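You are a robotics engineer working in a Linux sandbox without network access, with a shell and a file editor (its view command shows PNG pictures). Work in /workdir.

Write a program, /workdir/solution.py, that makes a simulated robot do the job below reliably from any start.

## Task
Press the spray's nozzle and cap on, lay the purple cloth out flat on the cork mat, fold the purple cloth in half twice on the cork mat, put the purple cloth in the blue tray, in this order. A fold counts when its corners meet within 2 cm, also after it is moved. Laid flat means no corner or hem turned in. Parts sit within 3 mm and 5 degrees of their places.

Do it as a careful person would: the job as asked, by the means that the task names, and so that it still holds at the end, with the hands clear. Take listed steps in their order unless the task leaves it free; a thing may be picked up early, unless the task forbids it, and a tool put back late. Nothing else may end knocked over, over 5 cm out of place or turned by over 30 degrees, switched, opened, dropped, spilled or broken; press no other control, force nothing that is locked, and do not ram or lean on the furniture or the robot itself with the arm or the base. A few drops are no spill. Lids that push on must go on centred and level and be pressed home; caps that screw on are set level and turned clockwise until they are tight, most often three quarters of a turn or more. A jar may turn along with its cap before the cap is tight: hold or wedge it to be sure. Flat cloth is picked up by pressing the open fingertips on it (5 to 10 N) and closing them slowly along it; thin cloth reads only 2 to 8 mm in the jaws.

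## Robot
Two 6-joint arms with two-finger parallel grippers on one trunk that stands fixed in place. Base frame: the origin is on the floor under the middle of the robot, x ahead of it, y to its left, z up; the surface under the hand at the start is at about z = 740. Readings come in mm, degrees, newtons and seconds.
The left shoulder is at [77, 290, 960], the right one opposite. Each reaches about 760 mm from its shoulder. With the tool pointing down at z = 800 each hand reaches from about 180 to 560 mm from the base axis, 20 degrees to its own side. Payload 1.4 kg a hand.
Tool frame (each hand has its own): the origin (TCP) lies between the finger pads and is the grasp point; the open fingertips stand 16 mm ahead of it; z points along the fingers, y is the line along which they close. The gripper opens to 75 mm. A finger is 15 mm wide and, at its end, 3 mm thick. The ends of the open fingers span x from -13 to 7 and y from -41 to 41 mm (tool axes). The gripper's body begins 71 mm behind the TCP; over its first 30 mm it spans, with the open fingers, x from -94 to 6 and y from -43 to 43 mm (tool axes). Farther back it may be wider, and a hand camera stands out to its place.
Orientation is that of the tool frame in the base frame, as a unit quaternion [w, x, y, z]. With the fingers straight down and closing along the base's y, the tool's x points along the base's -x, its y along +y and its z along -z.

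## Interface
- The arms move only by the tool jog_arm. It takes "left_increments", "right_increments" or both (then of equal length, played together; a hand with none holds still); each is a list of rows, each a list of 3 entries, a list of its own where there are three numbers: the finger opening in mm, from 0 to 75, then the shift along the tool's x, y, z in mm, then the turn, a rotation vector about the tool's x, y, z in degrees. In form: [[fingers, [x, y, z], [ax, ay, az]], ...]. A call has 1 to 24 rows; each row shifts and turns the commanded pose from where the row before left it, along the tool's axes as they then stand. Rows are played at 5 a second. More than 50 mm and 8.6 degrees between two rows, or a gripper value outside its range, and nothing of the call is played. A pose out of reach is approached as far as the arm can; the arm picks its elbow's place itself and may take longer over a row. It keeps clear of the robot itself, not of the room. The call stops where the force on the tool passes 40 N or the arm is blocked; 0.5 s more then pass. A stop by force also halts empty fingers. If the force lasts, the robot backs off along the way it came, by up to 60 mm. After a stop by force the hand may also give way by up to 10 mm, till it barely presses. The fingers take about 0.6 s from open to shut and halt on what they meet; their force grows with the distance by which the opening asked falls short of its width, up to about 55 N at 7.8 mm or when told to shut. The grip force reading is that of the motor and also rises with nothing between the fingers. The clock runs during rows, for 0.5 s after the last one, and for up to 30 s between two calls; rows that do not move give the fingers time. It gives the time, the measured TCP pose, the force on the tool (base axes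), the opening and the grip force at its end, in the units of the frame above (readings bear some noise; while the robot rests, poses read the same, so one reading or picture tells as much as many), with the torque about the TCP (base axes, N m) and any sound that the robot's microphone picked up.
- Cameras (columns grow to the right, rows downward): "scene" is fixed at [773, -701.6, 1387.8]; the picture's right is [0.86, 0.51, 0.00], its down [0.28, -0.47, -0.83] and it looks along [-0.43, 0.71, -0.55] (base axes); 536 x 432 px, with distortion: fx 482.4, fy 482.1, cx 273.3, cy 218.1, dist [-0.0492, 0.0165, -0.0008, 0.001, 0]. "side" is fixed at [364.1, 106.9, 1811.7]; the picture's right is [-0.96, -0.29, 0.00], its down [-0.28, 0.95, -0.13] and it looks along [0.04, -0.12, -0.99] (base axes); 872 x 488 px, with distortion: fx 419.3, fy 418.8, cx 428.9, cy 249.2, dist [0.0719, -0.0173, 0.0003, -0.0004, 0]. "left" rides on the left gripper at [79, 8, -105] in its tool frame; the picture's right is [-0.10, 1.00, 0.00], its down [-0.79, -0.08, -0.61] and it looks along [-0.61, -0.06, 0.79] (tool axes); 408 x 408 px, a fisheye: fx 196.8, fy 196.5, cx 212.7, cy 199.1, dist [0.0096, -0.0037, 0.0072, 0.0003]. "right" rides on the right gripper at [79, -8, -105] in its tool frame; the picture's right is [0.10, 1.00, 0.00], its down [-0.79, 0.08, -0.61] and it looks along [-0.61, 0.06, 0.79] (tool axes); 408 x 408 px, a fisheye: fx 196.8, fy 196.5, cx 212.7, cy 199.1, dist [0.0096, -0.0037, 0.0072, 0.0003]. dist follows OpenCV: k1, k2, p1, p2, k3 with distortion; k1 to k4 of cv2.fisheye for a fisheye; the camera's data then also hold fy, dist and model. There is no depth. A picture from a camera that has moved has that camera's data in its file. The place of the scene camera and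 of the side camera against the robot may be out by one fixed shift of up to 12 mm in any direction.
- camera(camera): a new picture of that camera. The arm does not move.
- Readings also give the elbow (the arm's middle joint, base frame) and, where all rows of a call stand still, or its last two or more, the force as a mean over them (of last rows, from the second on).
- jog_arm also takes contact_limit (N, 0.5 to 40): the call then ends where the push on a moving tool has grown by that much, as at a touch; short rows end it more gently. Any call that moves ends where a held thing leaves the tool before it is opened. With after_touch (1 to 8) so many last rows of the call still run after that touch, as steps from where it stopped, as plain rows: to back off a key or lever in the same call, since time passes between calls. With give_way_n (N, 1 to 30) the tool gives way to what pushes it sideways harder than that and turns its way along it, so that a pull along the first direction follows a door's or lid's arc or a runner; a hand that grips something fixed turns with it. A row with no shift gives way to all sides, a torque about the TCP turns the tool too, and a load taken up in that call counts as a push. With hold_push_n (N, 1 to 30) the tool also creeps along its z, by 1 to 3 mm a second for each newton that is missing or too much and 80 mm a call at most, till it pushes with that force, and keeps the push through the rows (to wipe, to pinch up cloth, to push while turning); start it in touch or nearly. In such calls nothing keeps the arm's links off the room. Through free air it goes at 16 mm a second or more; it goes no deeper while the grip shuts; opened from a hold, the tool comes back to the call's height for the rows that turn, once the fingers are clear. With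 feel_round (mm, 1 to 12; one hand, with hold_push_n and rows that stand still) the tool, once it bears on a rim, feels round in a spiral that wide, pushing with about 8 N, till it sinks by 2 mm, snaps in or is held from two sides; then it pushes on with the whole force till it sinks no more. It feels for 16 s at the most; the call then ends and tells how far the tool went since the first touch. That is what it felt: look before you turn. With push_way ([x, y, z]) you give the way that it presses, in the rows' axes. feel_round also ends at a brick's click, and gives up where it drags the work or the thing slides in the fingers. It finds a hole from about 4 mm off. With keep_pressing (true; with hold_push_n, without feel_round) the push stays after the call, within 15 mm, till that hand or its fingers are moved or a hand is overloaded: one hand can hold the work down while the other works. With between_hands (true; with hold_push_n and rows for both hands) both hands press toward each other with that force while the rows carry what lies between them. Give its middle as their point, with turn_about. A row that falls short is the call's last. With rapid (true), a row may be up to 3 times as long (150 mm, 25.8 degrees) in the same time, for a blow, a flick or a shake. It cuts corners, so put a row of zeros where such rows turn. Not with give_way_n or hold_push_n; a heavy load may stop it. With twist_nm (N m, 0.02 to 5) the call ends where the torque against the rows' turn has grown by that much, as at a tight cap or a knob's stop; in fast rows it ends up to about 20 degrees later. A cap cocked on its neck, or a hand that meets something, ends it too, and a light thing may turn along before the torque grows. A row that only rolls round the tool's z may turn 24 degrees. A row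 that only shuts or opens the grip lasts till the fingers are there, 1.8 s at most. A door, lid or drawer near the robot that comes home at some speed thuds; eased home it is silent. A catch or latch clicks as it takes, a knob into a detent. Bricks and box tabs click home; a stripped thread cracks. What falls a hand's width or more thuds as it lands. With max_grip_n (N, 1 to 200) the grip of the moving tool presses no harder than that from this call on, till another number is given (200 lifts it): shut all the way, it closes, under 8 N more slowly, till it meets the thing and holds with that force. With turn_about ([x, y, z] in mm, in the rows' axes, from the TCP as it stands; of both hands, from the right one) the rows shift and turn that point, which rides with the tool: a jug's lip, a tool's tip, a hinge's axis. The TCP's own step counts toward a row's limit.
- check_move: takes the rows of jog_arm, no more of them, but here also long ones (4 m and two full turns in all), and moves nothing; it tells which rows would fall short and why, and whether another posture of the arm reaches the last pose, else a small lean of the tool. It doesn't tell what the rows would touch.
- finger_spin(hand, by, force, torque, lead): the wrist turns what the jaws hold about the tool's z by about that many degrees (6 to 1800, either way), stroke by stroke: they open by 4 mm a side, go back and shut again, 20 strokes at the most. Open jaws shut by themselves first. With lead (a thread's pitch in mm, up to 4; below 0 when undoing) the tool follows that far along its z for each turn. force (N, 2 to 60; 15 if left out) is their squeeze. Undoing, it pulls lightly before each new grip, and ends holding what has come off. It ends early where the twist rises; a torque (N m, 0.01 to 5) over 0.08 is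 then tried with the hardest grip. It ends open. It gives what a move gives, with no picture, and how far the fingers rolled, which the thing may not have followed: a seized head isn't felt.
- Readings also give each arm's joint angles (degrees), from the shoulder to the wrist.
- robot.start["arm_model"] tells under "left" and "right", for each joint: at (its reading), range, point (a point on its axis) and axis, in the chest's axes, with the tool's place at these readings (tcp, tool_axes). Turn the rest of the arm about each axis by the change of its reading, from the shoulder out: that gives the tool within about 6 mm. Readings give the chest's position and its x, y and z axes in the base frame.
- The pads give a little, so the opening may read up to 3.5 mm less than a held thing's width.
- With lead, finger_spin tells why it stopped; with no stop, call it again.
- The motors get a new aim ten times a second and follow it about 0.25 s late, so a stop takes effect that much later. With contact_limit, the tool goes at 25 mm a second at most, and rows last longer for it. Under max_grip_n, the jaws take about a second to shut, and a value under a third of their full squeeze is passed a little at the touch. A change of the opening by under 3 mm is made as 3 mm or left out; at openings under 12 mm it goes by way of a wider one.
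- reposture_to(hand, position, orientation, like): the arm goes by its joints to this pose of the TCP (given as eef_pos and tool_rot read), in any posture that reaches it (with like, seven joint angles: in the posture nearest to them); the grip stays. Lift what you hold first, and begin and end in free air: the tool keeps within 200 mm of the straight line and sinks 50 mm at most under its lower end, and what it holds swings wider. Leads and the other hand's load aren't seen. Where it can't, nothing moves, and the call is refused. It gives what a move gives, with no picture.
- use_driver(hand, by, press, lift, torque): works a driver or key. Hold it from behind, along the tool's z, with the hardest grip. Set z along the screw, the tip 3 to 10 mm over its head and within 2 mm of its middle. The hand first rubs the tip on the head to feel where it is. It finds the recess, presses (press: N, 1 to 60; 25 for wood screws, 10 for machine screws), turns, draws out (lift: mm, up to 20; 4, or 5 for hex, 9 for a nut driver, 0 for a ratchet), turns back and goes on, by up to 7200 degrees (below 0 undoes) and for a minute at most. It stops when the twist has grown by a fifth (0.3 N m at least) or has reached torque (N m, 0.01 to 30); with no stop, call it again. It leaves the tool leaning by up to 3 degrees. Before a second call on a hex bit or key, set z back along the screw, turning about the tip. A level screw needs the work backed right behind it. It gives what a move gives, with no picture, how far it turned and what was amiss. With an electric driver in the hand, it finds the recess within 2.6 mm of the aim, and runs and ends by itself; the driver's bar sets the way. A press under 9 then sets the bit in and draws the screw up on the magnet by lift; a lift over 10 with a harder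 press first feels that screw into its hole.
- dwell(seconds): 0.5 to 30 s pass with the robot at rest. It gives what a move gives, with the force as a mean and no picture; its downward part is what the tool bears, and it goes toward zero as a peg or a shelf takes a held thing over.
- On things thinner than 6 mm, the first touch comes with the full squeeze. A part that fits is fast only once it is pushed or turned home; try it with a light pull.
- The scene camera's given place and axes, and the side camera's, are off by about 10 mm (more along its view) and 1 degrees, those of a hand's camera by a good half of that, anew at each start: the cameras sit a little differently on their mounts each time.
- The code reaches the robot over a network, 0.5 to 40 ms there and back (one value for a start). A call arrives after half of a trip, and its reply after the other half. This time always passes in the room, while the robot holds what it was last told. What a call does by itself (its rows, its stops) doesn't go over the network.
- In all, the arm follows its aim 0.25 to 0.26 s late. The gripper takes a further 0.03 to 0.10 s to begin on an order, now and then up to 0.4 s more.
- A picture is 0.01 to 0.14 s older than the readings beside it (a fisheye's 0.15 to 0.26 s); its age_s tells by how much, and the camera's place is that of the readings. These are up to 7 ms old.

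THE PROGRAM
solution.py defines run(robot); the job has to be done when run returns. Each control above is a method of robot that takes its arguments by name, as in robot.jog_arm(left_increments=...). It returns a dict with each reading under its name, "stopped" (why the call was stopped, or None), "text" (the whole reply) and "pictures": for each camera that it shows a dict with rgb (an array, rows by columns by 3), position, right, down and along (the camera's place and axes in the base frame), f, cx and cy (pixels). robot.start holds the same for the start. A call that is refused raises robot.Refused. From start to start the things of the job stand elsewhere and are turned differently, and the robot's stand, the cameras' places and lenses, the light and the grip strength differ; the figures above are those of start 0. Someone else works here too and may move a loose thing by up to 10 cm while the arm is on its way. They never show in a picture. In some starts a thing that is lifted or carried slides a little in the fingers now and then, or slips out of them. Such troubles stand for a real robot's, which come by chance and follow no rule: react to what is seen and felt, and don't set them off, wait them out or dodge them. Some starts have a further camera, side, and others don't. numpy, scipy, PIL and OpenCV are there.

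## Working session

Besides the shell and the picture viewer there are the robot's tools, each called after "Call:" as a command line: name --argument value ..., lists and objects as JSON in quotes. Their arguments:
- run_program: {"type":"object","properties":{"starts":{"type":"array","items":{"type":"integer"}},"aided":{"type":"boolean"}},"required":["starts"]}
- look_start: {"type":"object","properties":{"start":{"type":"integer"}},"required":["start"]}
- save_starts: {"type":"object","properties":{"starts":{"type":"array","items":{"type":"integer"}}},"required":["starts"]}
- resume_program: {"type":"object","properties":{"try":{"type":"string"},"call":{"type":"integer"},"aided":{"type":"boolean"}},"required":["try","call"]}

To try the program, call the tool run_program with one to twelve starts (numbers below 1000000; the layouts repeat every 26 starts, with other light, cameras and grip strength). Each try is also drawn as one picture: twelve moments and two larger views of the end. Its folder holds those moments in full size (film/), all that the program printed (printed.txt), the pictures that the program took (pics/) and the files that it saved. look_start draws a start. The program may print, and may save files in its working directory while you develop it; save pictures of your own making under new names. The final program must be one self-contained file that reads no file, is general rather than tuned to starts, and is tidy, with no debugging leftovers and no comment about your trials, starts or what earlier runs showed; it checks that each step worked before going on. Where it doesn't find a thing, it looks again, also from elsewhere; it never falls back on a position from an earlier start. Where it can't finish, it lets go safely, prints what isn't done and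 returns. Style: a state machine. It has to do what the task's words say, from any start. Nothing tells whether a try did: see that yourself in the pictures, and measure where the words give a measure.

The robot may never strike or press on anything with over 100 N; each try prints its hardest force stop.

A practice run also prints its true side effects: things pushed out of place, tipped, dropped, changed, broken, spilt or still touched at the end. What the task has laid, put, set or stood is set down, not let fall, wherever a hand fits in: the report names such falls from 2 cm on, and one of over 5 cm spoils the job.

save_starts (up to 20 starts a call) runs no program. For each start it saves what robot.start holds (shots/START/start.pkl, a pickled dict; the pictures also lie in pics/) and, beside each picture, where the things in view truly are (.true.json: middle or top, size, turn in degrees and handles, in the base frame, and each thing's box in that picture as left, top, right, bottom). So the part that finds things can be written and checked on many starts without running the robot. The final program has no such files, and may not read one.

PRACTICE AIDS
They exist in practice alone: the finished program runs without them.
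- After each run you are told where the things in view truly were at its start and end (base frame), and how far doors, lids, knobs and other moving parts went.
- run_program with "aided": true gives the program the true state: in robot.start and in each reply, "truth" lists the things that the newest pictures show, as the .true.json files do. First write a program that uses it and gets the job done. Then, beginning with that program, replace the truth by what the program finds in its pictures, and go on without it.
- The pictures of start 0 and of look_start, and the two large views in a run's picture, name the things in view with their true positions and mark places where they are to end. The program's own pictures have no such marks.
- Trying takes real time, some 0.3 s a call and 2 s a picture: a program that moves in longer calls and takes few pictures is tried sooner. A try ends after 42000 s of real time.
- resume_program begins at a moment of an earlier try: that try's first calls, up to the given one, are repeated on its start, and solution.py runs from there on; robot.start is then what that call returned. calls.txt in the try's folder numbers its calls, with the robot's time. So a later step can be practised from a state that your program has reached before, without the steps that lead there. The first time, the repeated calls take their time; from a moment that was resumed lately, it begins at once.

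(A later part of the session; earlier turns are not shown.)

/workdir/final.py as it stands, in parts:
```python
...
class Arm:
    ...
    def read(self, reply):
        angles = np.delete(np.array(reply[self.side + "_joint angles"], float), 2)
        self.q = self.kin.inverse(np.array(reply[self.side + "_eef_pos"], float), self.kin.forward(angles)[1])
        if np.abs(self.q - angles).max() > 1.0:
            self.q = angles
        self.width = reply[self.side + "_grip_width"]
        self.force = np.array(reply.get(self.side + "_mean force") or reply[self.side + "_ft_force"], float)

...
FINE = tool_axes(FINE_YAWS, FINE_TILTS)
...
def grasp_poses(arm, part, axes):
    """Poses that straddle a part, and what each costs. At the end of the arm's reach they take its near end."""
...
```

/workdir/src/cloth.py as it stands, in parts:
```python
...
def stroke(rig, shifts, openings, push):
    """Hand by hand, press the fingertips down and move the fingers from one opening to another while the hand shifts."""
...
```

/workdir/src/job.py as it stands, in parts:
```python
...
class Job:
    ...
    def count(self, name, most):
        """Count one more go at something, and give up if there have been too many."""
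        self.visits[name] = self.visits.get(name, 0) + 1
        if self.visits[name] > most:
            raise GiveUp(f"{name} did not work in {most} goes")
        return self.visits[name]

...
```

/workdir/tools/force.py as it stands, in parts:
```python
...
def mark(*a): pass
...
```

```bash
cd /workdir && ls && wc -l final.py solution.py && grep -n "SECONDS" src/*.py final.py && cat tools/final.py && cat tools/py
```

```text
__pycache__
dev.txt
fallback.py
final.py
old28
old29
pics
runs
shots
solution.py
src
start0
tools
view
  2478 final.py
  2934 solution.py
  5412 total
src/job.py:16:    SECONDS = 26000.0
src/job.py:19:        self.rig, self.deadline = Rig(robot), time.monotonic() + self.SECONDS
final.py:2116:    SECONDS = 26000.0
final.py:2119:        self.rig, self.deadline = Rig(robot), time.monotonic() + self.SECONDS
# strip-dev build: writes /workdir/final.py (copy to solution.py to run)
import ast,re,subprocess,sys,os
os.chdir('/workdir')
parts='kin view calib arm plan parts spray clothsee cloth fold pile job main'.split()
src=''.join(open(f'src/{p}.py').read() for p in parts)
DEV=set('log st misalign spy show mark before rel tag draw held lying both stack nip pile note'.split())
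G={}
os.chdir('/tmp'); exec(src+''.join(open(f'/workdir/src/{p}.py').read() for p in 'dev exp_base exp_job exp_fold3 exp_fold4 exp_fold5'.split()),G); os.chdir('/workdir')
PAR=G['PAR']
if len(sys.argv)>1: PAR.update(eval(sys.argv[1]))
lines=src.split('\n'); drop=set(); keep=set()
for n in ast.walk(ast.parse(src)):
    if isinstance(n,ast.stmt):
        if isinstance(n,ast.Expr) and isinstance(n.value,ast.Call) and isinstance(n.value.func,ast.Name) and n.value.func.id in DEV: drop|=set(range(n.lineno,n.end_lineno+1))
        else: keep.add(n.lineno)
assert not drop&keep,[lines[i-1] for i in drop&keep]
out='\n'.join(l for i,l in enumerate(lines,1) if i not in drop)
out,n=re.subn(r'''PAR\[['"](\w+)['"]\]''',lambda m:repr(PAR[m[1]]),out)
open('final.py','w').write(out)
tree=ast.parse(out); import builtins
defined={n.id for n in ast.walk(tree) if isinstance(n,ast.Name) and isinstance(n.ctx,ast.Store)}|{n.name for n in ast.walk(tree) if isinstance(n,(ast.FunctionDef,ast.ClassDef,ast.ExceptHandler))}|{n.arg for n in ast.walk(tree) if isinstance(n,ast.arg)}|{(a.asname or a.name) for n in ast.walk(tree) if isinstance(n,(ast.Import,ast.ImportFrom)) for a in n.names}
used={n.id for n in ast.walk(tree) if isinstance(n,ast.Name) and isinstance(n.ctx,ast.Load)}
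attrs={n.attr for n in ast.walk(tree) if isinstance(n,ast.Attribute)}
print('lines',out.count('\n'),'PAR inlined',n,'undefined',used-defined-set(dir(builtins)))
print('unused',sorted(x for x in defined-used-attrs if x and x not in('run','_')))
print('long lines',sum(len(l)>150 for l in out.split('\n')))
#!/bin/bash
cd /workdir; PYTHONPATH=/workdir/tools:$PYTHONPATH python3 "$@"
```

```bash
cd /workdir && cat src/job.py src/main.py
```

```text
# ---------------------------------------------------------------- the job

class Job:
    """The state machine. Each state does one step, checks it and returns the next state."""

    # Places over the mat's middle (x, y outward, z) and postures (yaw, tilt, lean) from which a hand sees the mat.
    SIGHTS = [(-80, 250, 250, -20, 0, 0), (-20, 150, 200, -60, 15, 0), (40, 130, 185, 20, 25, 10), (-60, 110, 130, -90, -15, 10),
              (-60, 120, 230, 40, -10, -15), (60, 200, 220, -30, 35, 0), (-110, 170, 185, -30, 10, -20)]
    # Places (x, y from the mat's middle) and postures (yaw, tilt) from which the right hand sees the spray's parts.
    LOOKOUTS = [(-150, -230, -15, 0), (-40, -330, 35, 20), (0, -150, -45, 20), (60, -200, -10, 35), (-100, -100, 0, 10),
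                (-100, -380, 60, -5), (-140, -140, -70, -15)]
    # Limits for a fold's measure, which allows for the pile's height. In the tray it also has to leave room for hidden corners.
    MEET_ONCE, MEET_ON_MAT, MEET_IN_TRAY = 18.0, 22.5, 16.5
    SECONDS = 26000.0

    def __init__(self, robot):
        self.rig, self.deadline = Rig(robot), time.monotonic() + self.SECONDS
        self.left, self.right = self.rig.arms
        self.loose = [Nozzle, Cap]
        self.bottle = self.part = self.seen = self.hold = self.goal = self.pile = self.bearing = None
        self.apart, self.pressed = np.inf, False
        self.held_last, self.areas = [], []
        self.visits, self.setbacks, self.recheck = {}, 0, self.locate_tray

    def count(self, name, most):
        """Count one more go at something, and give up if there have been too many."""
        self.visits[name] = self.visits.get(name, 0) + 1
        if self.visits[name] > most:
            raise GiveUp(f"{name} did not work in {most} goes")
        return self.visits[name]

    def calibrate(self):
        """Find the mat, and fit both arms' models and the fixed cameras to it."""
        rig = self.rig
        self.count("finding the mat", 3)
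        rig.mat = rig.mat or Mat.find([View(rig.picture(name)) for name in rig.fixed])
        if rig.mat is None:
            raise Failed("the mat is not to be seen")
        middle = vec(np.clip(rig.mat.centre[0], 420.0, 470.0), *rig.mat.centre[1:])
        glide(rig, {arm: home(arm) for arm in rig.arms}, {arm: [OPEN] for arm in rig.arms})
        for arm in rig.arms:
            side = arm.kin.sign
            for x, y, z, yaw, tilt, lean in self.SIGHTS:
                pose = middle + vec(x, side * y, z), tool_axes(side * yaw, tilt, side * lean)
                if arm.margin(*pose) > 2.0:
                    glide(rig, {arm: pose})
                    arm.look()
            glide(rig, {arm: home(arm)})
            if len(arm.model.poses) < 4:
                raise Failed(f"the {arm.side} hand's camera does not show the mat")
        return self.find_parts

    def find_parts(self):
        """Look over the bench for the bottle and the loose parts."""
        rig, arm, kind = self.rig, self.right, self.loose[0]
        self.count(f"putting the {kind.name} on", 16)
        views = [rig.look("scene")]
        views = views if rig.fixed["scene"] is not None else []
        wanted = [each for each in (Cap, Bottle, Nozzle) if each in self.loose + [Bottle] and not isinstance(arm.held, each)]
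        rig.posts = {}
        for x, y, yaw, tilt in self.LOOKOUTS:
            pose = vec(max(min(rig.mat.centre[0], 500.0) + x, 290.0), rig.mat.centre[1] + y, 985.0), tool_axes(yaw, tilt)
            if strain(arm, *pose) < 1000.0:
                glide(rig, {arm: pose}, None if arm.held else {arm: [OPEN]})
                views.append(arm.look())
            if len(views) > 3:
                found = {}
                for each in wanted:
                    found[each] = each.find(views, rig.mat, [part for part in found.values() if part])
                if all(found.values()):
                    break
        st('found', 'bottle', 'nozzle', 'cap')
        rig.posts = {part.name: part.post for part in found.values() if part}
        if found[Bottle] is None:
            raise Failed("the bottle is not to be seen standing on the bench")
        self.bottle, self.part = found[Bottle], found.get(kind)
        self.bottle.orient(views)
        return self.push_part if arm.held else self.inspect_part if self.part else self.check_part

    def inspect_part(self):
        """See from close by how the part rests. If neither end of a lying part shows, one will once it is stood up."""
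        arm, part, views = self.right, self.part, []
        out = outward(arm, part.centre)
        for turn in (-35.0, 35.0, None, 90.0, -90.0):
            turn = wrap(2.0 * (heading(self.part.axis) - out)) / 2.0 if turn is None else turn
            views.append(peek(arm, part.centre, out + turn))
            if len(views) > 1:
                self.part = type(part).rested(views, self.rig.mat, part.centre, (3.5, 1.5, 0.5, 0.2))
                log('   inspect', self.part.centre, self.part.axis, [round(self.part.agreement(view), 2) for view in views])
                st('seen', part.name)
                if max(self.part.agreement(view) for view in views[-2:]) < 0.6:
                    raise Failed(f"the {part.name} is not where it was seen")
                if self.part.orient(views):
                    break
        self.rig.posts[part.name] = self.part.post
        return self.take_part if self.part.axis[2] < -0.7 else self.turn_part

    def turn_part(self):
        self.count(f"standing the {self.part.name} up", 16)
        self.part = turn_over(self.right, self.part)
        return self.inspect_part

    def take_part(self):
        """Pick the standing part up with a tilt of the hand that also suits the push."""
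        arm, part = self.right, self.part
        picks = grasp_poses(arm, part, FINE)[1] + 0.1 * np.abs(wrap(FINE_YAWS - outward(arm, part.centre)))
        puts = pressing_costs(arm, self.bottle, part.seat + part.hold, FINE)
        costs = picks + puts.reshape(-1, 72).min(1).repeat(72) + np.abs(FINE_TILTS - 10.0)
        log('   take', yt(FINE[costs.argmin()]), costs.min(), picks[costs.argmin()])
        awkward = costs.min() > puts.min() + 100.0 or FINE_TILTS[costs.argmin()] > max(FINE_TILTS[puts.argmin()], 10.0) + 6.0
        if awkward and norm(part.centre - free_spot(self.rig, part)) > 80.0:
            self.count(f"fetching the {part.name}", 8)
            grasp(arm, part, FINE[(picks + np.abs(FINE_TILTS - 10.0)).argmin()])
            self.part = type(part)(put_aside(arm) + UP * part.height)
            return self.inspect_part
        grasp(arm, part, FINE[costs.argmin()])
        return self.push_part

    def push_part(self):
        if not push_on(self.right, self.bottle):
            put_aside(self.right)
            raise Failed("the part did not go on the bottle")
        let_go(self.right)
        return self.check_part

    def check_part(self):
        """Measure how high the part sits on the bottle."""
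        arm, bottle, kind = self.right, self.bottle, self.loose[0]
        views = [peek(arm, bottle.foot + UP * 80.0, outward(arm, bottle.centre) + turn) for turn in (55.0, -55.0)]
        bottle.fit(views, (3.0, 1.0, 0.3, 0.1))
        self.rig.posts["bottle"] = bottle.post
        seat = bottle.foot + UP * (kind.seat + kind.length / 2)
        part = kind(seat + UP * 8.0, -UP).fit(views, (3.5, 1.0, 0.3, 0.1), [UP])
        proud = part.centre[2] - seat[2]
        log('RESULT', kind.name, part.centre - seat, [round(each.agreement(view), 2) for view in views for each in (part, bottle)])
        st('end', kind.name, 'bottle')
        if max(part.agreement(view) for view in views) < 0.45:
            raise Failed(f"the {kind.name} is not on the bottle")
        if proud > 1.8 and self.count(f"pressing the {kind.name} home", 99) <= 3:
            press_home(arm, bottle, kind)
            return self.check_part
        if proud > 3.0:
            raise GiveUp(f"the {kind.name} sits {proud:.0f} mm too high")
        self.loose.pop(0)
        return self.find_parts if self.loose else self.locate_tray

    def locate_tray(self):
        self.count("finding the tray", 4)
        self.rig.tray, self.setbacks = find_tray(self.rig), 0
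        return self.look_at_cloth

    def shun_bottle(self, margin):
        place, radius, top = self.bottle.post
        self.rig.posts = {"bottle": (place, radius + margin, top + margin / 2.0 - Cap.length),
                          "cap": (place, Cap.radius + margin, top + margin / 2.0)}

    def on_mat(self, points, margin=18.0):
        return (np.abs(self.rig.mat.local(points)) < MAT_HALF + margin).all()

    def near_holds(self, quad):
        return {arm: Hold.on(quad, along(0.0), along(-90.0 * arm.kin.sign)) for arm in self.rig.arms}

    def look_at_cloth(self):
        """Tell from the cloth's outline whether it lies flat on the mat, or else how to open it further."""
        if time.monotonic() > self.deadline:
            raise GiveUp("the time is used up")
        self.recheck = self.look_at_cloth
        self.shun_bottle(22.0)
        seen = self.seen = survey(self.rig)
        quad = Quad(seen)
        show(seen, quad, 'look')
        if self.setbacks > 5:
            self.setbacks = 0
            return self.fetch_cloth
        leeway = min(sum(area > 0.9 for area in self.areas), 4)
        straight = quad.sides.min() > SIDE - 20.0 - leeway and max(quad.gaps.max(), quad.wobble) < 15.5 + 1.5 * leeway
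        if straight and seen.area > 0.928 - 0.002 * leeway and self.on_mat(quad.corners, 10.0) and rake_postures(self.near_holds(quad))[2] < 1000.0:
            self.held_last, self.areas = [], []
            return self.fold_first
        self.areas.append(seen.area)
        stuck = len(self.areas) > 4 and max(self.areas[-4:]) < min(max(self.areas[:-4]) + 0.03, 0.88)
        tired = len(self.areas) > (15 if seen.area > 0.8 else 10)
        heaped, away = seen.area < 0.22, np.abs(self.rig.mat.local(seen.centre)).max() > 170.0
        return self.fetch_cloth if stuck or tired or heaped or away else self.spread_cloth

    def fetch_cloth(self):
        """Bring the cloth to the mat with one hand, which also shakes its folds out."""
        self.held_last, self.areas = [], []
        corners = sorted(self.seen.corners, key=lambda corner: norm(corner.point - self.rig.mat.centre) + corner.angle)
        tried = max(self.setbacks - 2, 0)
        fetch(self.rig, self.seen, corners[tried:] + corners[:tried])
        return self.look_at_cloth

    def spread_cloth(self):
        """Spread the cloth from two corners. While it stays doubled, pinch farther in, which takes the upper layer alone."""
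        doubled = len(self.areas) > 1 and self.areas[-1] < min(self.areas[-2] + 0.05, 0.72)
        draw('spread')
        if doubled:
            return self.spread_from(self.seen.corners, 46.0, 44.0)
        return self.spread_from(self.seen.corners, *((20.0, 36.0) if self.seen.area > 0.66 else (26.0, 44.0)), by_edges=True)

    def spread_from(self, corners, depth, opening, by_edges=False):
        rig = self.rig
        across = sum(area > 0.8 for area in self.areas) in (3, 6)
        grips = choose_grips(rig, self.seen, corners, self.held_last, depth, by_edges, across)
        if grips is None:
            return self.fetch_cloth
        unlike, tips, postures, holds = grips
        mark(tips, unlike, holds)
        self.held_last = list(tips.values())
        if holds:
            self.held_last = spread_by_edges(rig, self.seen, holds)
        else:
            self.held_last = spread_by_pinches(rig, self.seen, tips, postures, opening)
        return self.look_at_cloth

    def fold_first(self):
        """Fold the near edge onto the far one, and leave the strip at the near side of the mat."""
        rig, quad = self.rig, Quad(self.seen)
        before(); draw('fold1')
        self.shun_bottle(8.0)
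        holds = self.near_holds(quad)
        take(rig, self.seen, holds)
        goals = {arm: Hold.on(quad, along(180.0), hold.side, hold.depth) for arm, hold in holds.items()}
        fold_away(rig, holds, goals, max(quad.corners[:, 0].max() - strip_edge(rig), 0.0))
        log('   GOALS', [np.r_[g.corner[:2], g.way[:2], g.side[:2]].round(2).tolist() for g in goals.values()])
        self.setbacks = 0
        return self.check_first

    def check_first(self):
        """Where one half juts out beyond the other, the outline is wider or longer than half the cloth."""
        self.recheck = self.check_first
        self.seen = survey(self.rig)
        quad = Quad(self.seen)
        show(self.seen, quad, 'fold1')
        short, long = np.sort(quad.sides).reshape(2, 2)
        if self.setbacks > 2:
            return self.start_over("the once folded cloth's end could not be taken", self.open_strip)
        if not (self.on_mat(quad.corners) and 132.0 < short[0] and short[1] < 162.0 and SIDE - 17.0 < long[0] and long[1] < SIDE + 14.0):
            return self.start_over("the first fold's corners do not meet", self.open_strip)
        for bearing, limit in ((-45.0, self.MEET_ONCE), (45.0, self.MEET_ONCE + 12.0)):
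            found = pile_at(self.rig, quad, bearing)
            log('   APART1', bearing, round(found.spread))
            if found.spread > limit + self.leniency:
                return self.start_over("the first fold's corners do not meet", self.open_strip)
        return self.take_end

    def open_strip(self):
        """Spread the once folded cloth from the corners of its upper half."""
        return self.spread_from([corner for corner in self.seen.corners if corner.point[0] > self.seen.centre[0]], 36.0, 44.0)

    def open_square(self):
        """Shake the twice folded cloth out from the loose corner of its top layer."""
        loose = along(-45.0 if self.on_mat(self.seen.centre) else -110.0)
        fetch(self.rig, self.seen, sorted(self.seen.corners, key=lambda corner: -corner.point @ loose), 42.0)
        return self.look_at_cloth

    def take_end(self):
        """Take the strip's left end by its loose corners."""
        draw('fold2')
        self.hold = Hold.on(Quad(self.seen), along(-90.0), along(180.0), Hold.DEPTH, 16.0)
        self.goal = Hold.on(Quad(self.seen), along(90.0), along(180.0), Hold.DEPTH + 1.0, 16.0)
        self.goal.sight(self.seen.views)
        take_pair(self.rig, self.seen, self.hold)
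        return self.fold_second

    def fold_second(self):
        """Fold the strip's left end onto its right one."""
        fold_across(self.rig, self.hold, self.goal)
        self.setbacks, self.pressed = 0, False
        log('   GOAL2', [np.r_[g.corner[:2], g.way[:2], g.side[:2]].round(2).tolist() for g in (self.hold, self.goal)])
        return self.check_second

    def measure(self, bearing):
        """Measure how far apart the four corners lie, which point to a bearing. The outline tells of corners that are hidden."""
        quad = Quad(self.seen)
        self.pile, self.apart = None, np.inf
        if 125.0 < quad.sides.min() and quad.sides.max() < 195.0:
            self.pile = pile_at(self.rig, quad, bearing)
            hems, _, crease, ends = np.roll(quad.sides, -norm(quad.corners - self.pile.hold.corner).argmin())
            too_long = max((hems + crease) / 2.0 - 143.5, hems - 149.0, ends - 151.0)
            misshapen = max(np.ptp(quad.sides) - 6.0, quad.wobble + 6.0)
            self.apart = max(self.pile.apart, too_long, misshapen)
        log('   APART', ints([self.pile.spread, self.pile.apart, self.apart]) if self.pile else None); pile('measured')

    @property
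    def leniency(self):
        """How much is added to the limits for a fold when little time is left to make a better one."""
        return np.interp(self.deadline - time.monotonic(), (1000.0, 1800.0, 3300.0, 7000.0, 9000.0), (20.0, 7.5, 4.0, 2.5, 0.0))

    def check_second(self):
        self.recheck = self.check_second
        self.seen = survey(self.rig)
        show(self.seen, Quad(self.seen), 'fold2')
        self.measure(-45.0)
        if self.pile and self.pile.spread < self.MEET_ON_MAT and self.pile.apart > self.MEET_IN_TRAY and not self.pressed:
            return self.press_corners
        if self.on_mat(self.seen.points) and self.apart < self.MEET_ON_MAT + self.leniency:
            return self.stow_cloth
        return self.start_over("the second fold's corners do not meet", self.open_square)

    def press_corners(self):
        self.pressed = True
        draw('press')
        press_down(self.rig, self.pile)
        return self.check_second

    def stow_cloth(self):
        rig = self.rig
        rig.tray = find_tray(rig)
        draw('stow')
        way = take_apex(rig, self.seen, self.left, min(self.setbacks, 3))
        self.setbacks, self.recheck = 0, self.look_at_cloth
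        self.bearing = tow(rig, self.left, way)
        return self.check_tray

    def check_tray(self):
        """See that the cloth lies inside the tray and is still folded."""
        rig = self.rig
        self.recheck = self.check_tray
        views = list(over_tray(rig, [(30.0, 230.0, 25.0), (20.0, 370.0, -10.0)]))
        seen = outline_in(views, self.seen.plan, Tray.FLOOR + 3.0)
        if seen is None:
            return self.start_over("the cloth is not in the tray", self.look_at_cloth)
        self.seen = seen
        show(seen, Quad(seen), 'tray'); log('   inside', np.abs(rig.tray.local(seen.points)).max(0), ints(rig.tray.local(Quad(seen).corners)), round(self.bearing))
        self.measure(self.bearing)
        if np.abs(rig.tray.local(seen.points)).max() < Tray.HALF + 8.0 and self.apart < self.MEET_IN_TRAY + self.leniency:
            return self.finish
        return self.start_over("the cloth does not lie folded in the tray", self.open_square)

    def start_over(self, reason, state):
        print(f"{reason}: laying it out again")
        self.held_last, self.areas, self.recheck = [], [], self.look_at_cloth
        return state

    def finish(self):
        glide(self.rig, {arm: home(arm) for arm in self.rig.arms})
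        if self.apart < 20.0:
            print("The nozzle and the cap are on, and the cloth lies in the tray, folded twice.")
        else:
            print("Not done: the cloth lies folded in the tray, but its corners were not seen to meet within 2 cm.")

    def recover(self):
        """Get the hands clear after a step that did not work, and start again from what is to be seen."""
        rig = self.rig
        if any(len(arm.model.poses) < 4 for arm in rig.arms):
            return self.calibrate
        if not self.loose:
            self.put_cloth_down()
        for arm in rig.arms:
            if arm.held is None and arm.width < 30.0:
                arm.fingers(arm.width + 20.0, 3)
            if arm.point[2] < 940.0:
                arm.move(at_height(arm.point, min(arm.point[2] + 100.0, 950.0)), arm.axes, step=15.0)
        if rig.tray and self.setbacks > 5:
            self.recheck = self.look_at_cloth
        return self.find_parts if self.loose else self.recheck

    def put_cloth_down(self):
        """Lay down a cloth that is still held."""
        arms = holding(self.rig)
        if len(arms) == 2 or arms and self.setbacks > 5:
            self.rig.play({arm: path(arm.aimed, tip_pose(at_height(tip_of(arm.aimed), MAT_Z + 25.0), arm.aimed[1]), 20.0) for arm in arms})
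            release(self.rig, arms)
        elif arms:
            other = self.left if arms[0] is self.right else self.right
            glide(self.rig, {other: home(other)}, {other: [OPEN]})
            drape(self.rig, arms[0])

    def stand_down(self, reason):
        """Let go of everything safely and tell what is left undone."""
        try:
            if self.right.held is not None:
                put_aside(self.right)
            self.recover()
        except (Failed, self.rig.robot.Refused) as trouble:
            print(f"The hands could not be got clear: {trouble}")
        undone = [f"the {kind.name} is not on" for kind in self.loose] + ["the cloth does not lie folded twice in the tray"]
        print(f"Not done: {', '.join(undone)} ({reason}).")


def run(robot):
    job = Job(robot)
    state = job.calibrate
    try:
        while state is not None:
            try:
                state = state()
            except (Failed, robot.Refused, *UNREADABLE) as trouble:
                print(f"{state.__name__}: {trouble}")
                job.count("recovering", 150)
                job.setbacks += 1
                state = job.recover
    except GiveUp as reason:
        job.stand_down(reason)
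```

```bash
cd /workdir && grep -n "def blobs" -A8 src/calib.py; grep -n "def headroom" -A14 src/plan.py; grep -n "def turn_over" -A40 src/spray.py; grep -n "stroke(" src/*.py; grep -n "def stroke" -A14 src/cloth.py; grep -n "def choose_grips" -A45 src/cloth.py; grep -n "unlike" src/*.py
```

```text
34:def blobs(mask, smallest):
35-    """The connected parts of a mask, largest first."""
36-    count, labels, stats, _ = cv2.connectedComponentsWithStats(mask.astype(np.uint8))
37-    order = 1 + np.argsort(-stats[1:, 4])
38-    return [labels == i for i in order if stats[i, 4] >= smallest]
39-
40-
41-def outline(mask, image, reach=4.0):
42-    """Points on a mask's border, their outward normals and the image's profile across it."""
76:def headroom(centres, rig, posts=None):
77-    """The least distance of balls from the bench, the chest, the room kept out of, the tray's rim and upright posts."""
78-    x, y, z = np.moveaxis(centres, -1, 0)
79-    chest = np.hypot(np.maximum(x - CHEST_X, 0.0), np.maximum(z - CHEST_TOP, 0.0))
80-    room = np.minimum(z - TABLE_Z, chest)
81-    local = np.concatenate([rig.mat.local(centres), z[..., None]], -1)
82-    for low, high in KEEP_OUT:
83-        room = np.minimum(room, norm(np.maximum(np.maximum(low - local, local - high), 0.0)))
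84-    if rig.tray is not None:
85-        room = np.minimum(room, np.hypot(np.maximum(rig.tray.beside(centres) - 3.0, 0.0), np.maximum(z - Tray.RIM, 0.0)))
86-    return (np.minimum(room, from_posts(centres, rig.posts if posts is None else posts)) - BALL_RADII).min(-1)
87-
88-
89-def strain(arm, point, axes, lifts=(0.0,), spare=3.0, posts=None):
90-    """A cost for what poses lack of reach and room, also when lifted; 1000 or more if they cannot be taken."""
166:def turn_over(arm, part):
167-    """Take a part to a free spot and stand it on its open end, or else lay it so that it can be stood up next."""
168-    spot = free_spot(arm.rig, part)
169-    points, costs = grasp_poses(arm, part, FINE)
170-    askew = np.degrees(np.arcsin(np.abs(FINE[:, :, 1] @ part.axis).clip(0.0, 1.0)))
171-    costs = costs + np.minimum(askew, 110.0 - askew) * 4.0
172-    point = spot + UP * (part.length / 2 + 2.0)
173-    places = strain(arm, np.tile(point, (len(FINE), 1)), FINE, (0.0, 50.0), posts=other_posts(arm.rig, part))
174-    picks, puts = np.argsort(costs)[:300], np.flatnonzero(places < 1000.0)
175-    after = np.einsum("pij,gj->gpi", FINE[puts], part.axis @ FINE[picks])
176-    standing = np.degrees(np.arccos(np.clip(-after[..., 2], -1.0, 1.0))) * 15.0 + 2000.0 * (askew[picks, None] > 8.0)
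177-    lying = 400.0 + np.abs(after[..., 2]) * 2000.0 + np.abs(wrap(heading(after) - outward(arm, spot)))
178-    total = costs[picks, None] + places[puts] + np.minimum(standing, lying)
179-    pick, put = np.unravel_index(total.argmin(), total.shape)
180-    log('   turn', part.name, yt(FINE[picks[pick]]), yt(FINE[puts[put]]), total.min(), costs[picks[pick]], after[pick, put])
181-    if costs[picks[pick]] > 1000.0:
182-        raise Failed(f"the {part.name} is out of reach")
183-    grasp(arm, part, FINE[picks[pick]])
184-    set_down(arm, spot, FINE[puts[put]])
185-    return type(part)(spot + UP * 15.0, after[pick, put])
186-
187-
188-def over_bottle(arm, goal):
189-    """Lift the hand over the bottle's height if the bottle is near its way."""
190-    way = arm.point + np.linspace(0.0, 1.0, 20)[:, None] * at_height(goal - arm.point, 0.0)
191-    if clash(arm.rig.posts, way - UP * 50.0, 70.0).any():
192-        arm.move(at_height(arm.aimed[0], 925.0), step=20.0)
193-
194-
195-def pressing_costs(arm, bottle, height, axes):
196-    """Costs of postures for pushing down on the bottle with the fingertips at a height over its foot.
197-
198-    The push should pass near the wrist's soft joints, the elbow be well bent and the camera see the label."""
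199-    points = tip_pose(bottle.foot + UP * height, axes, HOLD)[0]
200-    cost = strain(arm, points, axes, (0.0, 45.0), posts={"bottle": (bottle.centre, 22.0, bottle.foot[2] + 90.0)})
201-    _, _, wrist, hand = arm.kin.chain(arm.kin.inverse(points, axes))[:4]
202-    out = along(outward(arm, hand))
203-    cost += 0.5 * np.hypot(((points - wrist) * out).sum(-1), ((points - hand) * np.cross(UP, out)).sum(-1))
204-    cost += 2.0 * np.maximum(50.0 - arm.model.joints(points + UP * 25.0, axes)[:, 2], 0.0)
205-    cost += 2.0 * np.maximum(np.abs(wrap(heading(axes[:, :, 0]) - heading(bottle.front))) - 100.0, 0.0)
206-    return cost + 1000.0 * (axes[:, 2, 0] > 0.0)
src/cloth.py:66:def stroke(rig, shifts, openings, push):
src/cloth.py:89:    stroke(rig, shifts or dict.fromkeys(tips, np.zeros(3)), (opening, SHUT), 7.0)
src/cloth.py:94:        stroke(rig, {arm: np.zeros(3)}, (opening, SHUT), 10.0)
src/cloth.py:332:    stroke(rig, {arm: arm.kin.sign * gathered(arm.axes, along(90.0)) + way * gathered(arm.axes, along(0.0)) for arm in tips}, (SHUT, opening), 4.0)
src/cloth_ctx15.py:66:def stroke(rig, shifts, openings, push):
src/cloth_ctx15.py:85:    stroke(rig, shifts or dict.fromkeys(tips, np.zeros(3)), (opening, SHUT), 7.0)
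src/cloth_ctx15.py:90:        stroke(rig, {arm: np.zeros(3)}, (opening, SHUT), 10.0)
src/cloth_ctx15.py:286:    stroke(rig, shifts, (SHUT, opening), 4.0)
src/cloth_ctx20.py:65:def stroke(rig, shifts, openings, push):
src/cloth_ctx20.py:88:    stroke(rig, shifts or dict.fromkeys(tips, np.zeros(3)), (opening, SHUT), 7.0)
src/cloth_ctx20.py:93:        stroke(rig, {arm: np.zeros(3)}, (opening, SHUT), 10.0)
src/cloth_ctx20.py:322:    stroke(rig, {arm: arm.kin.sign * gathered(arm.axes, along(90.0)) + way * gathered(arm.axes, along(0.0)) for arm in tips}, (SHUT, opening), 4.0)
src/cloth_ctx28.py:65:def stroke(rig, shifts, openings, push):
src/cloth_ctx28.py:88:    stroke(rig, shifts or dict.fromkeys(tips, np.zeros(3)), (opening, SHUT), 7.0)
src/cloth_ctx28.py:93:        stroke(rig, {arm: np.zeros(3)}, (opening, SHUT), 10.0)
src/cloth_ctx28.py:327:    stroke(rig, {arm: arm.kin.sign * gathered(arm.axes, along(90.0)) + way * gathered(arm.axes, along(0.0)) for arm in tips}, (SHUT, opening), 4.0)
src/exp_corner.py:18:        stroke(rig, {arm: inward * PAR['chase3']}, (75.0, SHUT), PAR['push3'])
src/exp_damage.py:10:def stroke(rig,shifts,openings,push):
src/exp_damage.py:13:    return _stroke(rig,shifts,openings,push)
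src/exp_fold.py:14:        stroke(rig,{a:sh[a]},(depth[a]+margin,0.),push)
src/exp_fold2.py:18:    stroke(rig,{arm:-way*more/2},(opening,SHUT),push)
src/exp_fold2.py:50:    stroke(rig,dict.fromkeys(tips,np.zeros(3)),(PAR['o1'],SHUT),PAR['p1'])
src/exp_fold2.py:73:        if push>0: stroke(rig,{arm:np.zeros(3)},(o,SHUT),push)
src/exp_fold2.py:92:    stroke(rig,{arm:-way*(d+m)/2*PAR['pin']},(d+m,SHUT),PAR['p3']); snap(arm,'pinched'); log('   w',arm.width,yt(A)); rel('post',arm,way)
src/exp_old2.py:25:    stroke(rig, {arm: -way * length / 2.0}, (opening, SHUT), 9.0)
src/exp_old2.py:40:    stroke(rig, dict.fromkeys(tips, np.zeros(3)), (opening, SHUT), 9.0)
src/exp_old2.py:68:    stroke(rig, {arm: np.zeros(3)}, (70.0, SHUT), 8.0)
src/exp_prim.py:9:    stroke(arm.rig,{arm:by},(4.,4.),push); log('   nudge',by,(tip_of(arm.pose)-tip).round(1),arm.force); rise(arm.rig,[arm],UP*40)
src/exp_prim.py:13:    stroke(rig,{arm:np.zeros(3)},(opening,shut),push); log('   cpinch',yt(P[arm]),'w',arm.width,'F',rig.reply[arm.side+'_grip_force'],(tip_of(arm.pose)-tip).round(1)); snap(arm,'pinched')
src/exp_prim.py:15:    if un: stroke(rig,{arm:np.zeros(3)},(shut,opening),3.)
src/exp_sq.py:28:        stroke(rig, {arm: np.zeros(3)}, (last, max(2.0 * depth - less, 8.0)), 2.0)
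src/exp_tow.py:10:    stroke(rig, {arm: -way * ((inside + outside) / 2.0 + PAR['lead3'])}, (inside + outside, SHUT), PAR['push3'])
src/fold.py:268:    stroke(rig, {arm: -way * ((inside + outside) / 2.0 + 3.0)}, (inside + outside, SHUT), 8.0 + 2.0 * misses)
src/fold_crease.py:32:    stroke(rig, {arm: -way * length / 2.0}, (opening, SHUT), 9.0)
src/fold_crease.py:47:    stroke(rig, dict.fromkeys(tips, np.zeros(3)), (opening, SHUT), 9.0)
src/fold_crease.py:75:    stroke(rig, {arm: np.zeros(3)}, (70.0, SHUT), 8.0)
src/fold_crease.py:156:    stroke(rig, {arm: -way * (inside + outside) / 2.0}, (inside + outside, SHUT), 8.0)
src/fold_ctx10.py:208:    stroke(rig, {arm: -way * (inside + outside) / 2.0}, (inside + outside, SHUT), 8.0)
src/fold_ctx15.py:262:    stroke(rig, {arm: -way * (inside + outside) / 2.0}, (inside + outside, SHUT), 8.0)
src/fold_ctx16.py:258:    stroke(rig, {arm: -way * (inside + outside) / 2.0}, (inside + outside, SHUT), 8.0)
src/fold_ctx18.py:254:    stroke(rig, {arm: -way * ((inside + outside) / 2.0 + PAR['lead3'])}, (inside + outside, SHUT), 8.0)
src/fold_ctx19.py:233:    stroke(rig, {arm: goal.way * (outside + PAR['past']) for arm, goal in goals.items()}, (26.0, 26.0), push)
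src/fold_ctx19.py:271:    stroke(rig, {arm: -way * ((inside + outside) / 2.0 + PAR['lead3'])}, (inside + outside, SHUT), 8.0)
src/fold_ctx20.py:255:    stroke(rig, {arm: -way * ((inside + outside) / 2.0 + PAR['lead3'])}, (inside + outside, SHUT), 8.0)
src/fold_ctx21.py:283:    stroke(rig, {arm: -way * ((inside + outside) / 2.0 + PAR['lead3'])}, (inside + outside, SHUT), 8.0)
src/fold_ctx22.py:184:    stroke(rig, {arm: shift}, (14.0, 14.0), PAR['push6'])
src/fold_ctx22.py:268:    stroke(rig, {arm: -way * ((inside + outside) / 2.0 + PAR['lead3'])}, (inside + outside, SHUT), 8.0)
src/fold_ctx25.py:256:    stroke(rig, {arm: -way * ((inside + outside) / 2.0 + PAR['lead3'])}, (inside + outside, SHUT), 8.0)
src/fold_ctx26.py:256:    stroke(rig, {arm: -way * ((inside + outside) / 2.0 + PAR['lead3'])}, (inside + outside, SHUT), 8.0)
src/fold_ctx28.py:259:    stroke(rig, {arm: -way * ((inside + outside) / 2.0 + PAR['lead3'])}, (inside + outside, SHUT), 8.0)
src/fold_old.py:32:    stroke(rig, {arm: -way * length / 2.0}, (opening, SHUT), 9.0)
src/fold_old.py:47:    stroke(rig, dict.fromkeys(tips, np.zeros(3)), (opening, SHUT), 9.0)
src/fold_old.py:75:    stroke(rig, {arm: np.zeros(3)}, (70.0, SHUT), 8.0)
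src/fold_old.py:156:    stroke(rig, {arm: -way * (inside + outside) / 2.0}, (inside + outside, SHUT), 8.0)
src/fold_slay.py:188:    stroke(rig, {arm: -way * (inside + outside) / 2.0}, (inside + outside, SHUT), 8.0)
src/fold_twohand.py:222:    stroke(rig, {arm: -way * (inside + outside) / 2.0}, (inside + outside, SHUT), 8.0)
src/pile.py:98:        stroke(rig, {arm: np.zeros(3)}, (10.0, 10.0), 5.0)
src/slay.py:59:    stroke(rig, {arm: rake * PAR['pin'] for arm, rake in rakes.items()}, (opening, SHUT), PAR['push'])
src/slay.py:95:        stroke(rig, {arm: -rake * PAR['unpin'] for arm, rake in rakes.items()}, (SHUT, opening), PAR['unpush'])
66:def stroke(rig, shifts, openings, push):
67-    """Hand by hand, press the fingertips down and move the fingers from one opening to another while the hand shifts."""
68-    for arm, shift in shifts.items():
69-        shares = np.r_[np.zeros(9), np.linspace(0.0, 1.0, 8), 1.0]
70-        while len(shares) > 1:
71-            point, axes = arm.aimed
72-            poses = [(point + shift * (share - shares[0]), axes) if share > last else None for last, share in zip(shares, shares[1:])]
73-            stopped = arm.play(poses, np.interp(shares[1:], (0.0, 1.0), openings),
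74-                               hold_push_n=push, push_way=(arm.axes.T @ -UP).tolist(), max_grip_n=200.0)
75-            shares = shares[slip_row(stopped) or len(shares):]
76-
77-
78-def lower(rig, tips, postures, opening, height=12.0, rounds=1):
79-    """Bring the open fingertips to a height over spots, placed so that they land on them under a push."""
80-    goals = {arm: tip_pose(tips[arm] - 7.0 * at_height(postures[arm][:, 2], 0.0) + UP * height, postures[arm]) for arm in tips}
254:def choose_grips(rig, seen, corners, last, depth, by_edges, across):
255-    """The two corners to spread the cloth from, other than those held last: spots, postures and, if edges can be raked, holds.
256-
257-    With across, a side edge is preferred, so that the cloth hangs the other way than before."""
258-    pairs = [(hem_cost(seen, a, b) + 60.0 * all(any(norm((c.point - p)[:2]) < 65.0 for p in last) for c in (a, b)), a, b)
259-             for a in corners for b in corners if norm(a.point - b.point) > 150.0]
260-    options = []
261-    for unlike, *pair in sorted(pairs, key=lambda pair: pair[0])[:5]:
262-        for ends in (pair, pair[::-1]):
263-            turn = wrap(heading(ends[0].point - ends[1].point) - 90.0)
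264-            if abs(turn) > 115.0:
265-                continue
266-            toward = (seen.centre - ends[0].point) @ along(turn) > 0.0
267-            spots = {arm: grip_spot(corner, depth) for arm, corner in zip(rig.arms, ends)}
268-            ways = [({arm: spot[0] for arm, spot in spots.items()}, *pinch_postures(spots), None)]
269-            if by_edges:
270-                holds = edge_holds(rig, ends, turn, toward)
271-                ways.append((*rake_postures(holds), holds))
272-            for tips, postures, cost, holds in ways:
273-                if cost < 1000.0:
274-                    pinched = (12.0 + 25.0 * (seen.area > 0.8)) * by_edges + 6.0 * toward
275-                    options.append((unlike + 0.06 * cost + (0.1 - 0.9 * across) * abs(turn) + pinched * (holds is None), unlike, tips, postures, holds))
276-    return min(options, key=lambda option: option[0])[1:] if options else None
277-
278-
279-def spread(rig, seen):
280-    """Hang the cloth taut between both hands and lay it on the mat, the held edge leading.
281-
282-    Returns the way along x that it was laid, and whether the jaws could be levelled at the end."""
283-    def stage(x, z):
284-        return vec(x, place[1], MAT_Z + z, 0.0, width)
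285-
286-    span, place = Span(rig), work_place(rig)
287-    first = span.first
288-    way = -np.sign((seen.centre - first[:3]) @ along(first[3]))
289-    end = max(place[0] + 120.0, 566.0) if way > 0.0 else min(place[0] - 112.0, 392.0)
290-    start = np.clip(end - way * 390.0, 240.0, 710.0)
291-    width = first[4]
292-    span.go([first + vec(0.0, 0.0, 110.0, 0.0, 0.0), stage(np.clip(first[0], 380.0, 500.0), 320.0)], 30.0)
293-    width = span.stretch(330.0)
294-    span.go([stage(start, 308.0)], 30.0)
295-    spy('hang')
296-    level, width = max(abs(end - start) - 275.0, 61.0), min(width, SIDE + 6.0)
297-    span.go([stage(start + way * 60.0, 240.0), stage(start + way * level, 240.0),
298-             stage(end - way * 24.0, 75.0), stage(end - way * 7.0, 32.0), stage(end, 12.0)])
299-    tips = {arm: tip_of(arm.aimed) for arm in rig.arms}
src/cloth.py:261:    for unlike, *pair in sorted(pairs, key=lambda pair: pair[0])[:5]:
src/cloth.py:275:                    options.append((unlike + 0.06 * cost + (0.1 - 0.9 * across) * abs(turn) + pinched * (holds is None), unlike, tips, postures, holds))
src/cloth_ctx15.py:239:    for unlike, *pair in sorted(pairs, key=lambda pair: pair[0])[:5]:
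src/cloth_ctx15.py:246:                options.append((unlike + 0.06 * cost + 0.1 * turn + 6.0 * toward + 1000.0 * (cost > 1000.0), unlike,
src/cloth_ctx20.py:252:    for unlike, *pair in sorted(pairs, key=lambda pair: pair[0])[:5]:
src/cloth_ctx20.py:266:                    options.append((unlike + 0.06 * cost + 0.1 * abs(turn) + pinched * (holds is None), unlike, tips, postures, holds))
src/cloth_ctx28.py:257:    for unlike, *pair in sorted(pairs, key=lambda pair: pair[0])[:5]:
src/cloth_ctx28.py:271:                    options.append((unlike + 0.06 * cost + (0.1 - 0.9 * across) * abs(turn) + pinched * (holds is None), unlike, tips, postures, holds))
src/exp_base.py:19:def mark(tips,unlike,holds=None):
src/exp_base.py:21:    LAST['text']+=f' u{unlike:.0f}'+' R'*bool(holds); save_top()
src/exp_base.py:22:    if MATTRUE[0] is not None: log('   choose'+'R'*bool(holds),round(unlike),[(int(norm(tc()-p).argmin()),int(norm(tc()-p).min())) for p in tips.values()])
src/job.py:210:        unlike, tips, postures, holds = grips
src/job.py:211:        mark(tips, unlike, holds)
src/job_crease.py:188:        unlike, tips, postures = grips
src/job_crease.py:189:        mark(tips, unlike)
src/job_ctx10.py:188:        unlike, tips, postures = grips
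src/job_ctx10.py:189:        mark(tips, unlike)
src/job_ctx15.py:194:        unlike, tips, postures = grips
src/job_ctx15.py:195:        mark(tips, unlike)
src/job_ctx16.py:198:        unlike, tips, postures, holds = grips
src/job_ctx16.py:199:        mark(tips, unlike, holds)
src/job_ctx18.py:198:        unlike, tips, postures, holds = grips
src/job_ctx18.py:199:        mark(tips, unlike, holds)
src/job_ctx19.py:198:        unlike, tips, postures, holds = grips
src/job_ctx19.py:199:        mark(tips, unlike, holds)
src/job_ctx20.py:198:        unlike, tips, postures, holds = grips
src/job_ctx20.py:199:        mark(tips, unlike, holds)
src/job_ctx21.py:198:        unlike, tips, postures, holds = grips
src/job_ctx21.py:199:        mark(tips, unlike, holds)
src/job_ctx22.py:198:        unlike, tips, postures, holds = grips
src/job_ctx22.py:199:        mark(tips, unlike, holds)
src/job_ctx25.py:198:        unlike, tips, postures, holds = grips
src/job_ctx25.py:199:        mark(tips, unlike, holds)
src/job_ctx26.py:201:        unlike, tips, postures, holds = grips
src/job_ctx26.py:202:        mark(tips, unlike, holds)
src/job_ctx28.py:201:        unlike, tips, postures, holds = grips
src/job_ctx28.py:202:        mark(tips, unlike, holds)
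src/job_old.py:189:        unlike, tips, postures = grips
src/job_old.py:190:        mark(tips, unlike)
src/job_slay.py:188:        unlike, tips, postures = grips
src/job_slay.py:189:        mark(tips, unlike)
```

```bash
cd /workdir && mkdir -p old30 && cp src/{kin,view,calib,arm,plan,parts,spray,clothsee,cloth,fold,pile,job,main}.py old30/ && cp final.py old30/final.py && python3 - <<'E'
import re
def sub(f,a,b,n=1):
    s=open('src/'+f).read(); assert s.count(a)>=1,(f,a); 
    if n: assert s.count(a)==n,(f,a,s.count(a))
    open('src/'+f,'w').write(s.replace(a,b))
sub('calib.py','    count, labels, stats, _ = cv2.connectedComponentsWithStats(mask.astype(np.uint8))','    _, labels, stats, _ = cv2.connectedComponentsWithStats(mask.astype(np.uint8))')
sub('plan.py','    x, y, z = np.moveaxis(centres, -1, 0)\n    chest','    x, z = centres[..., 0], centres[..., 2]\n    chest')
sub('spray.py','    points, costs = grasp_poses(arm, part, FINE)\n    askew = np.degrees(np.arcsin(np.abs(FINE[:, :, 1] @ part.axis).clip(0.0, 1.0)))\n    costs = costs + np.minimum','    askew = np.degrees(np.arcsin(np.abs(FINE[:, :, 1] @ part.axis).clip(0.0, 1.0)))\n    costs = grasp_poses(arm, part, FINE)[1] + np.minimum')
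for f in ('cloth.py','fold.py','pile.py'): sub(f,'stroke(rig, ','stroke(',0)
sub('cloth.py','pinched * (holds is None), unlike, tips, postures, holds))','pinched * (holds is None), tips, postures, holds))')
sub('job.py','        unlike, tips, postures, holds = grips\n        mark(tips, unlike, holds)','        tips, postures, holds = grips\n        mark(tips, 0, holds)')
E
tools/py tools/final.py; diff old30/final.py final.py; grep -n "stroke" final.py; python3 -m pyflakes final.py 2>&1 | head; cat tools/force.py | head -60
```

```text
lines 2477 PAR inlined 0 undefined set()
unused ['__init__']
long lines 0
253c253
<     count, labels, stats, _ = cv2.connectedComponentsWithStats(mask.astype(np.uint8))
---
>     _, labels, stats, _ = cv2.connectedComponentsWithStats(mask.astype(np.uint8))
729c729
<     x, y, z = np.moveaxis(centres, -1, 0)
---
>     x, z = centres[..., 0], centres[..., 2]
1180d1179
<     points, costs = grasp_poses(arm, part, FINE)
1182c1181
<     costs = costs + np.minimum(askew, 110.0 - askew) * 4.0
---
>     costs = grasp_poses(arm, part, FINE)[1] + np.minimum(askew, 110.0 - askew) * 4.0
1460c1459
< def stroke(rig, shifts, openings, push):
---
> def stroke(shifts, openings, push):
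1483c1482
<     stroke(rig, shifts or dict.fromkeys(tips, np.zeros(3)), (opening, SHUT), 7.0)
---
>     stroke(shifts or dict.fromkeys(tips, np.zeros(3)), (opening, SHUT), 7.0)
1487c1486
<         stroke(rig, {arm: np.zeros(3)}, (opening, SHUT), 10.0)
---
>         stroke({arm: np.zeros(3)}, (opening, SHUT), 10.0)
1666c1665
<                     options.append((unlike + 0.06 * cost + (0.1 - 0.9 * across) * abs(turn) + pinched * (holds is None), unlike, tips, postures, holds))
---
>                     options.append((unlike + 0.06 * cost + (0.1 - 0.9 * across) * abs(turn) + pinched * (holds is None), tips, postures, holds))
1720c1719
<     stroke(rig, {arm: arm.kin.sign * gathered(arm.axes, along(90.0)) + way * gathered(arm.axes, along(0.0)) for arm in tips}, (SHUT, opening), 4.0)
---
>     stroke({arm: arm.kin.sign * gathered(arm.axes, along(90.0)) + way * gathered(arm.axes, along(0.0)) for arm in tips}, (SHUT, opening), 4.0)
1980c1979
<     stroke(rig, {arm: -way * ((inside + outside) / 2.0 + 3.0)}, (inside + outside, SHUT), 8.0 + 2.0 * misses)
---
>     stroke({arm: -way * ((inside + outside) / 2.0 + 3.0)}, (inside + outside, SHUT), 8.0 + 2.0 * misses)
2099c2098
<         stroke(rig, {arm: np.zeros(3)}, (10.0, 10.0), 5.0)
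---
>         stroke({arm: np.zeros(3)}, (10.0, 10.0), 5.0)
2302c2301
<         unlike, tips, postures, holds = grips
---
>         tips, postures, holds = grips
1459:def stroke(shifts, openings, push):
1482:    stroke(shifts or dict.fromkeys(tips, np.zeros(3)), (opening, SHUT), 7.0)
1486:        stroke({arm: np.zeros(3)}, (opening, SHUT), 10.0)
1719:    stroke({arm: arm.kin.sign * gathered(arm.axes, along(90.0)) + way * gathered(arm.axes, along(0.0)) for arm in tips}, (SHUT, opening), 4.0)
1979:    stroke({arm: -way * ((inside + outside) / 2.0 + 3.0)}, (inside + outside, SHUT), 8.0 + 2.0 * misses)
2098:        stroke({arm: np.zeros(3)}, (10.0, 10.0), 5.0)
python3.13: No module named pyflakes
# usage: force.py layout state flat|strip|stripx|quarter [PAR overrides]  : one state against the fake robot
exec(open('/workdir/tools/fake.py').read())
import sys
print=builtins.print
def log(*a):
    if str(a[0]).strip() not in('hover','QUAD','halves','tray'): print(*[np.round(x,1) if isinstance(x,float) else x for x in a])
def rel(tag,arms,way,wish): print('   ',tag,int(angle_between(arms[0].axes,wish)),end='')
def show(*a): pass
def spy(t): pass
def mark(*a): pass
def rect(c,hx,hy,yaw=0): return (np.array([[hx,hy],[-hx,hy],[-hx,-hy],[hx,-hy]])@rot(2,yaw)[:2,:2].T+c[:2])
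_held=held
def held(t,holds):
    _held(t,holds)
    if t=='pulled': f.poly=f.poly+[-(max(f.poly[:,0].max()+m[0]-strip_edge(rig),0)-12),0]
    if t=='lifted': pass
_rise=rise
def rise(rig,arms,by=UP*70.):
    _rise(rig,arms,by)
    if abs(by[2]-30.)<.1: f.poly=np.minimum(f.poly,[999,f.poly[:,1].max()-45])
if len(sys.argv)>4: PAR.update(eval(sys.argv[4]))
for n in map(int,sys.argv[1].split(',')):
    f,job=make(n,[[0,0]]*4); rig=job.rig; m=rig.mat.centre; print('=====',n,m)
    f.poly=dict(flat=rect(work_place(rig)-m,148,148,2),strip=rect(np.clip(vec(460.,-70.,743.)-m,[-8,10,0],[8,10,0]),148,73,-28),s52=rect(vec(452.,-27.,743.)-m,148,73,-28),stripy=rect(vec(strip_edge(rig)-74-m[0],work_place(rig)[1]-m[1],0),74,146,1),stripx=rect(vec(-25,0,0),148,73,-2),
      quarter=rect(vec(strip_edge(rig)-74-m[0],work_place(rig)[1]-m[1]-73,0),73,73,0))[sys.argv[3]]
    job.rig.tray=Tray(m+[195,330,0],0.); job.seen=survey(rig); job.held_last=[c.point for c in job.seen.corners if (c.point-job.seen.centre)[0]*int(os.environ.get('HELD',0))>0]; [step(getattr(job,n)) for n in sys.argv[2].split(',')]
```

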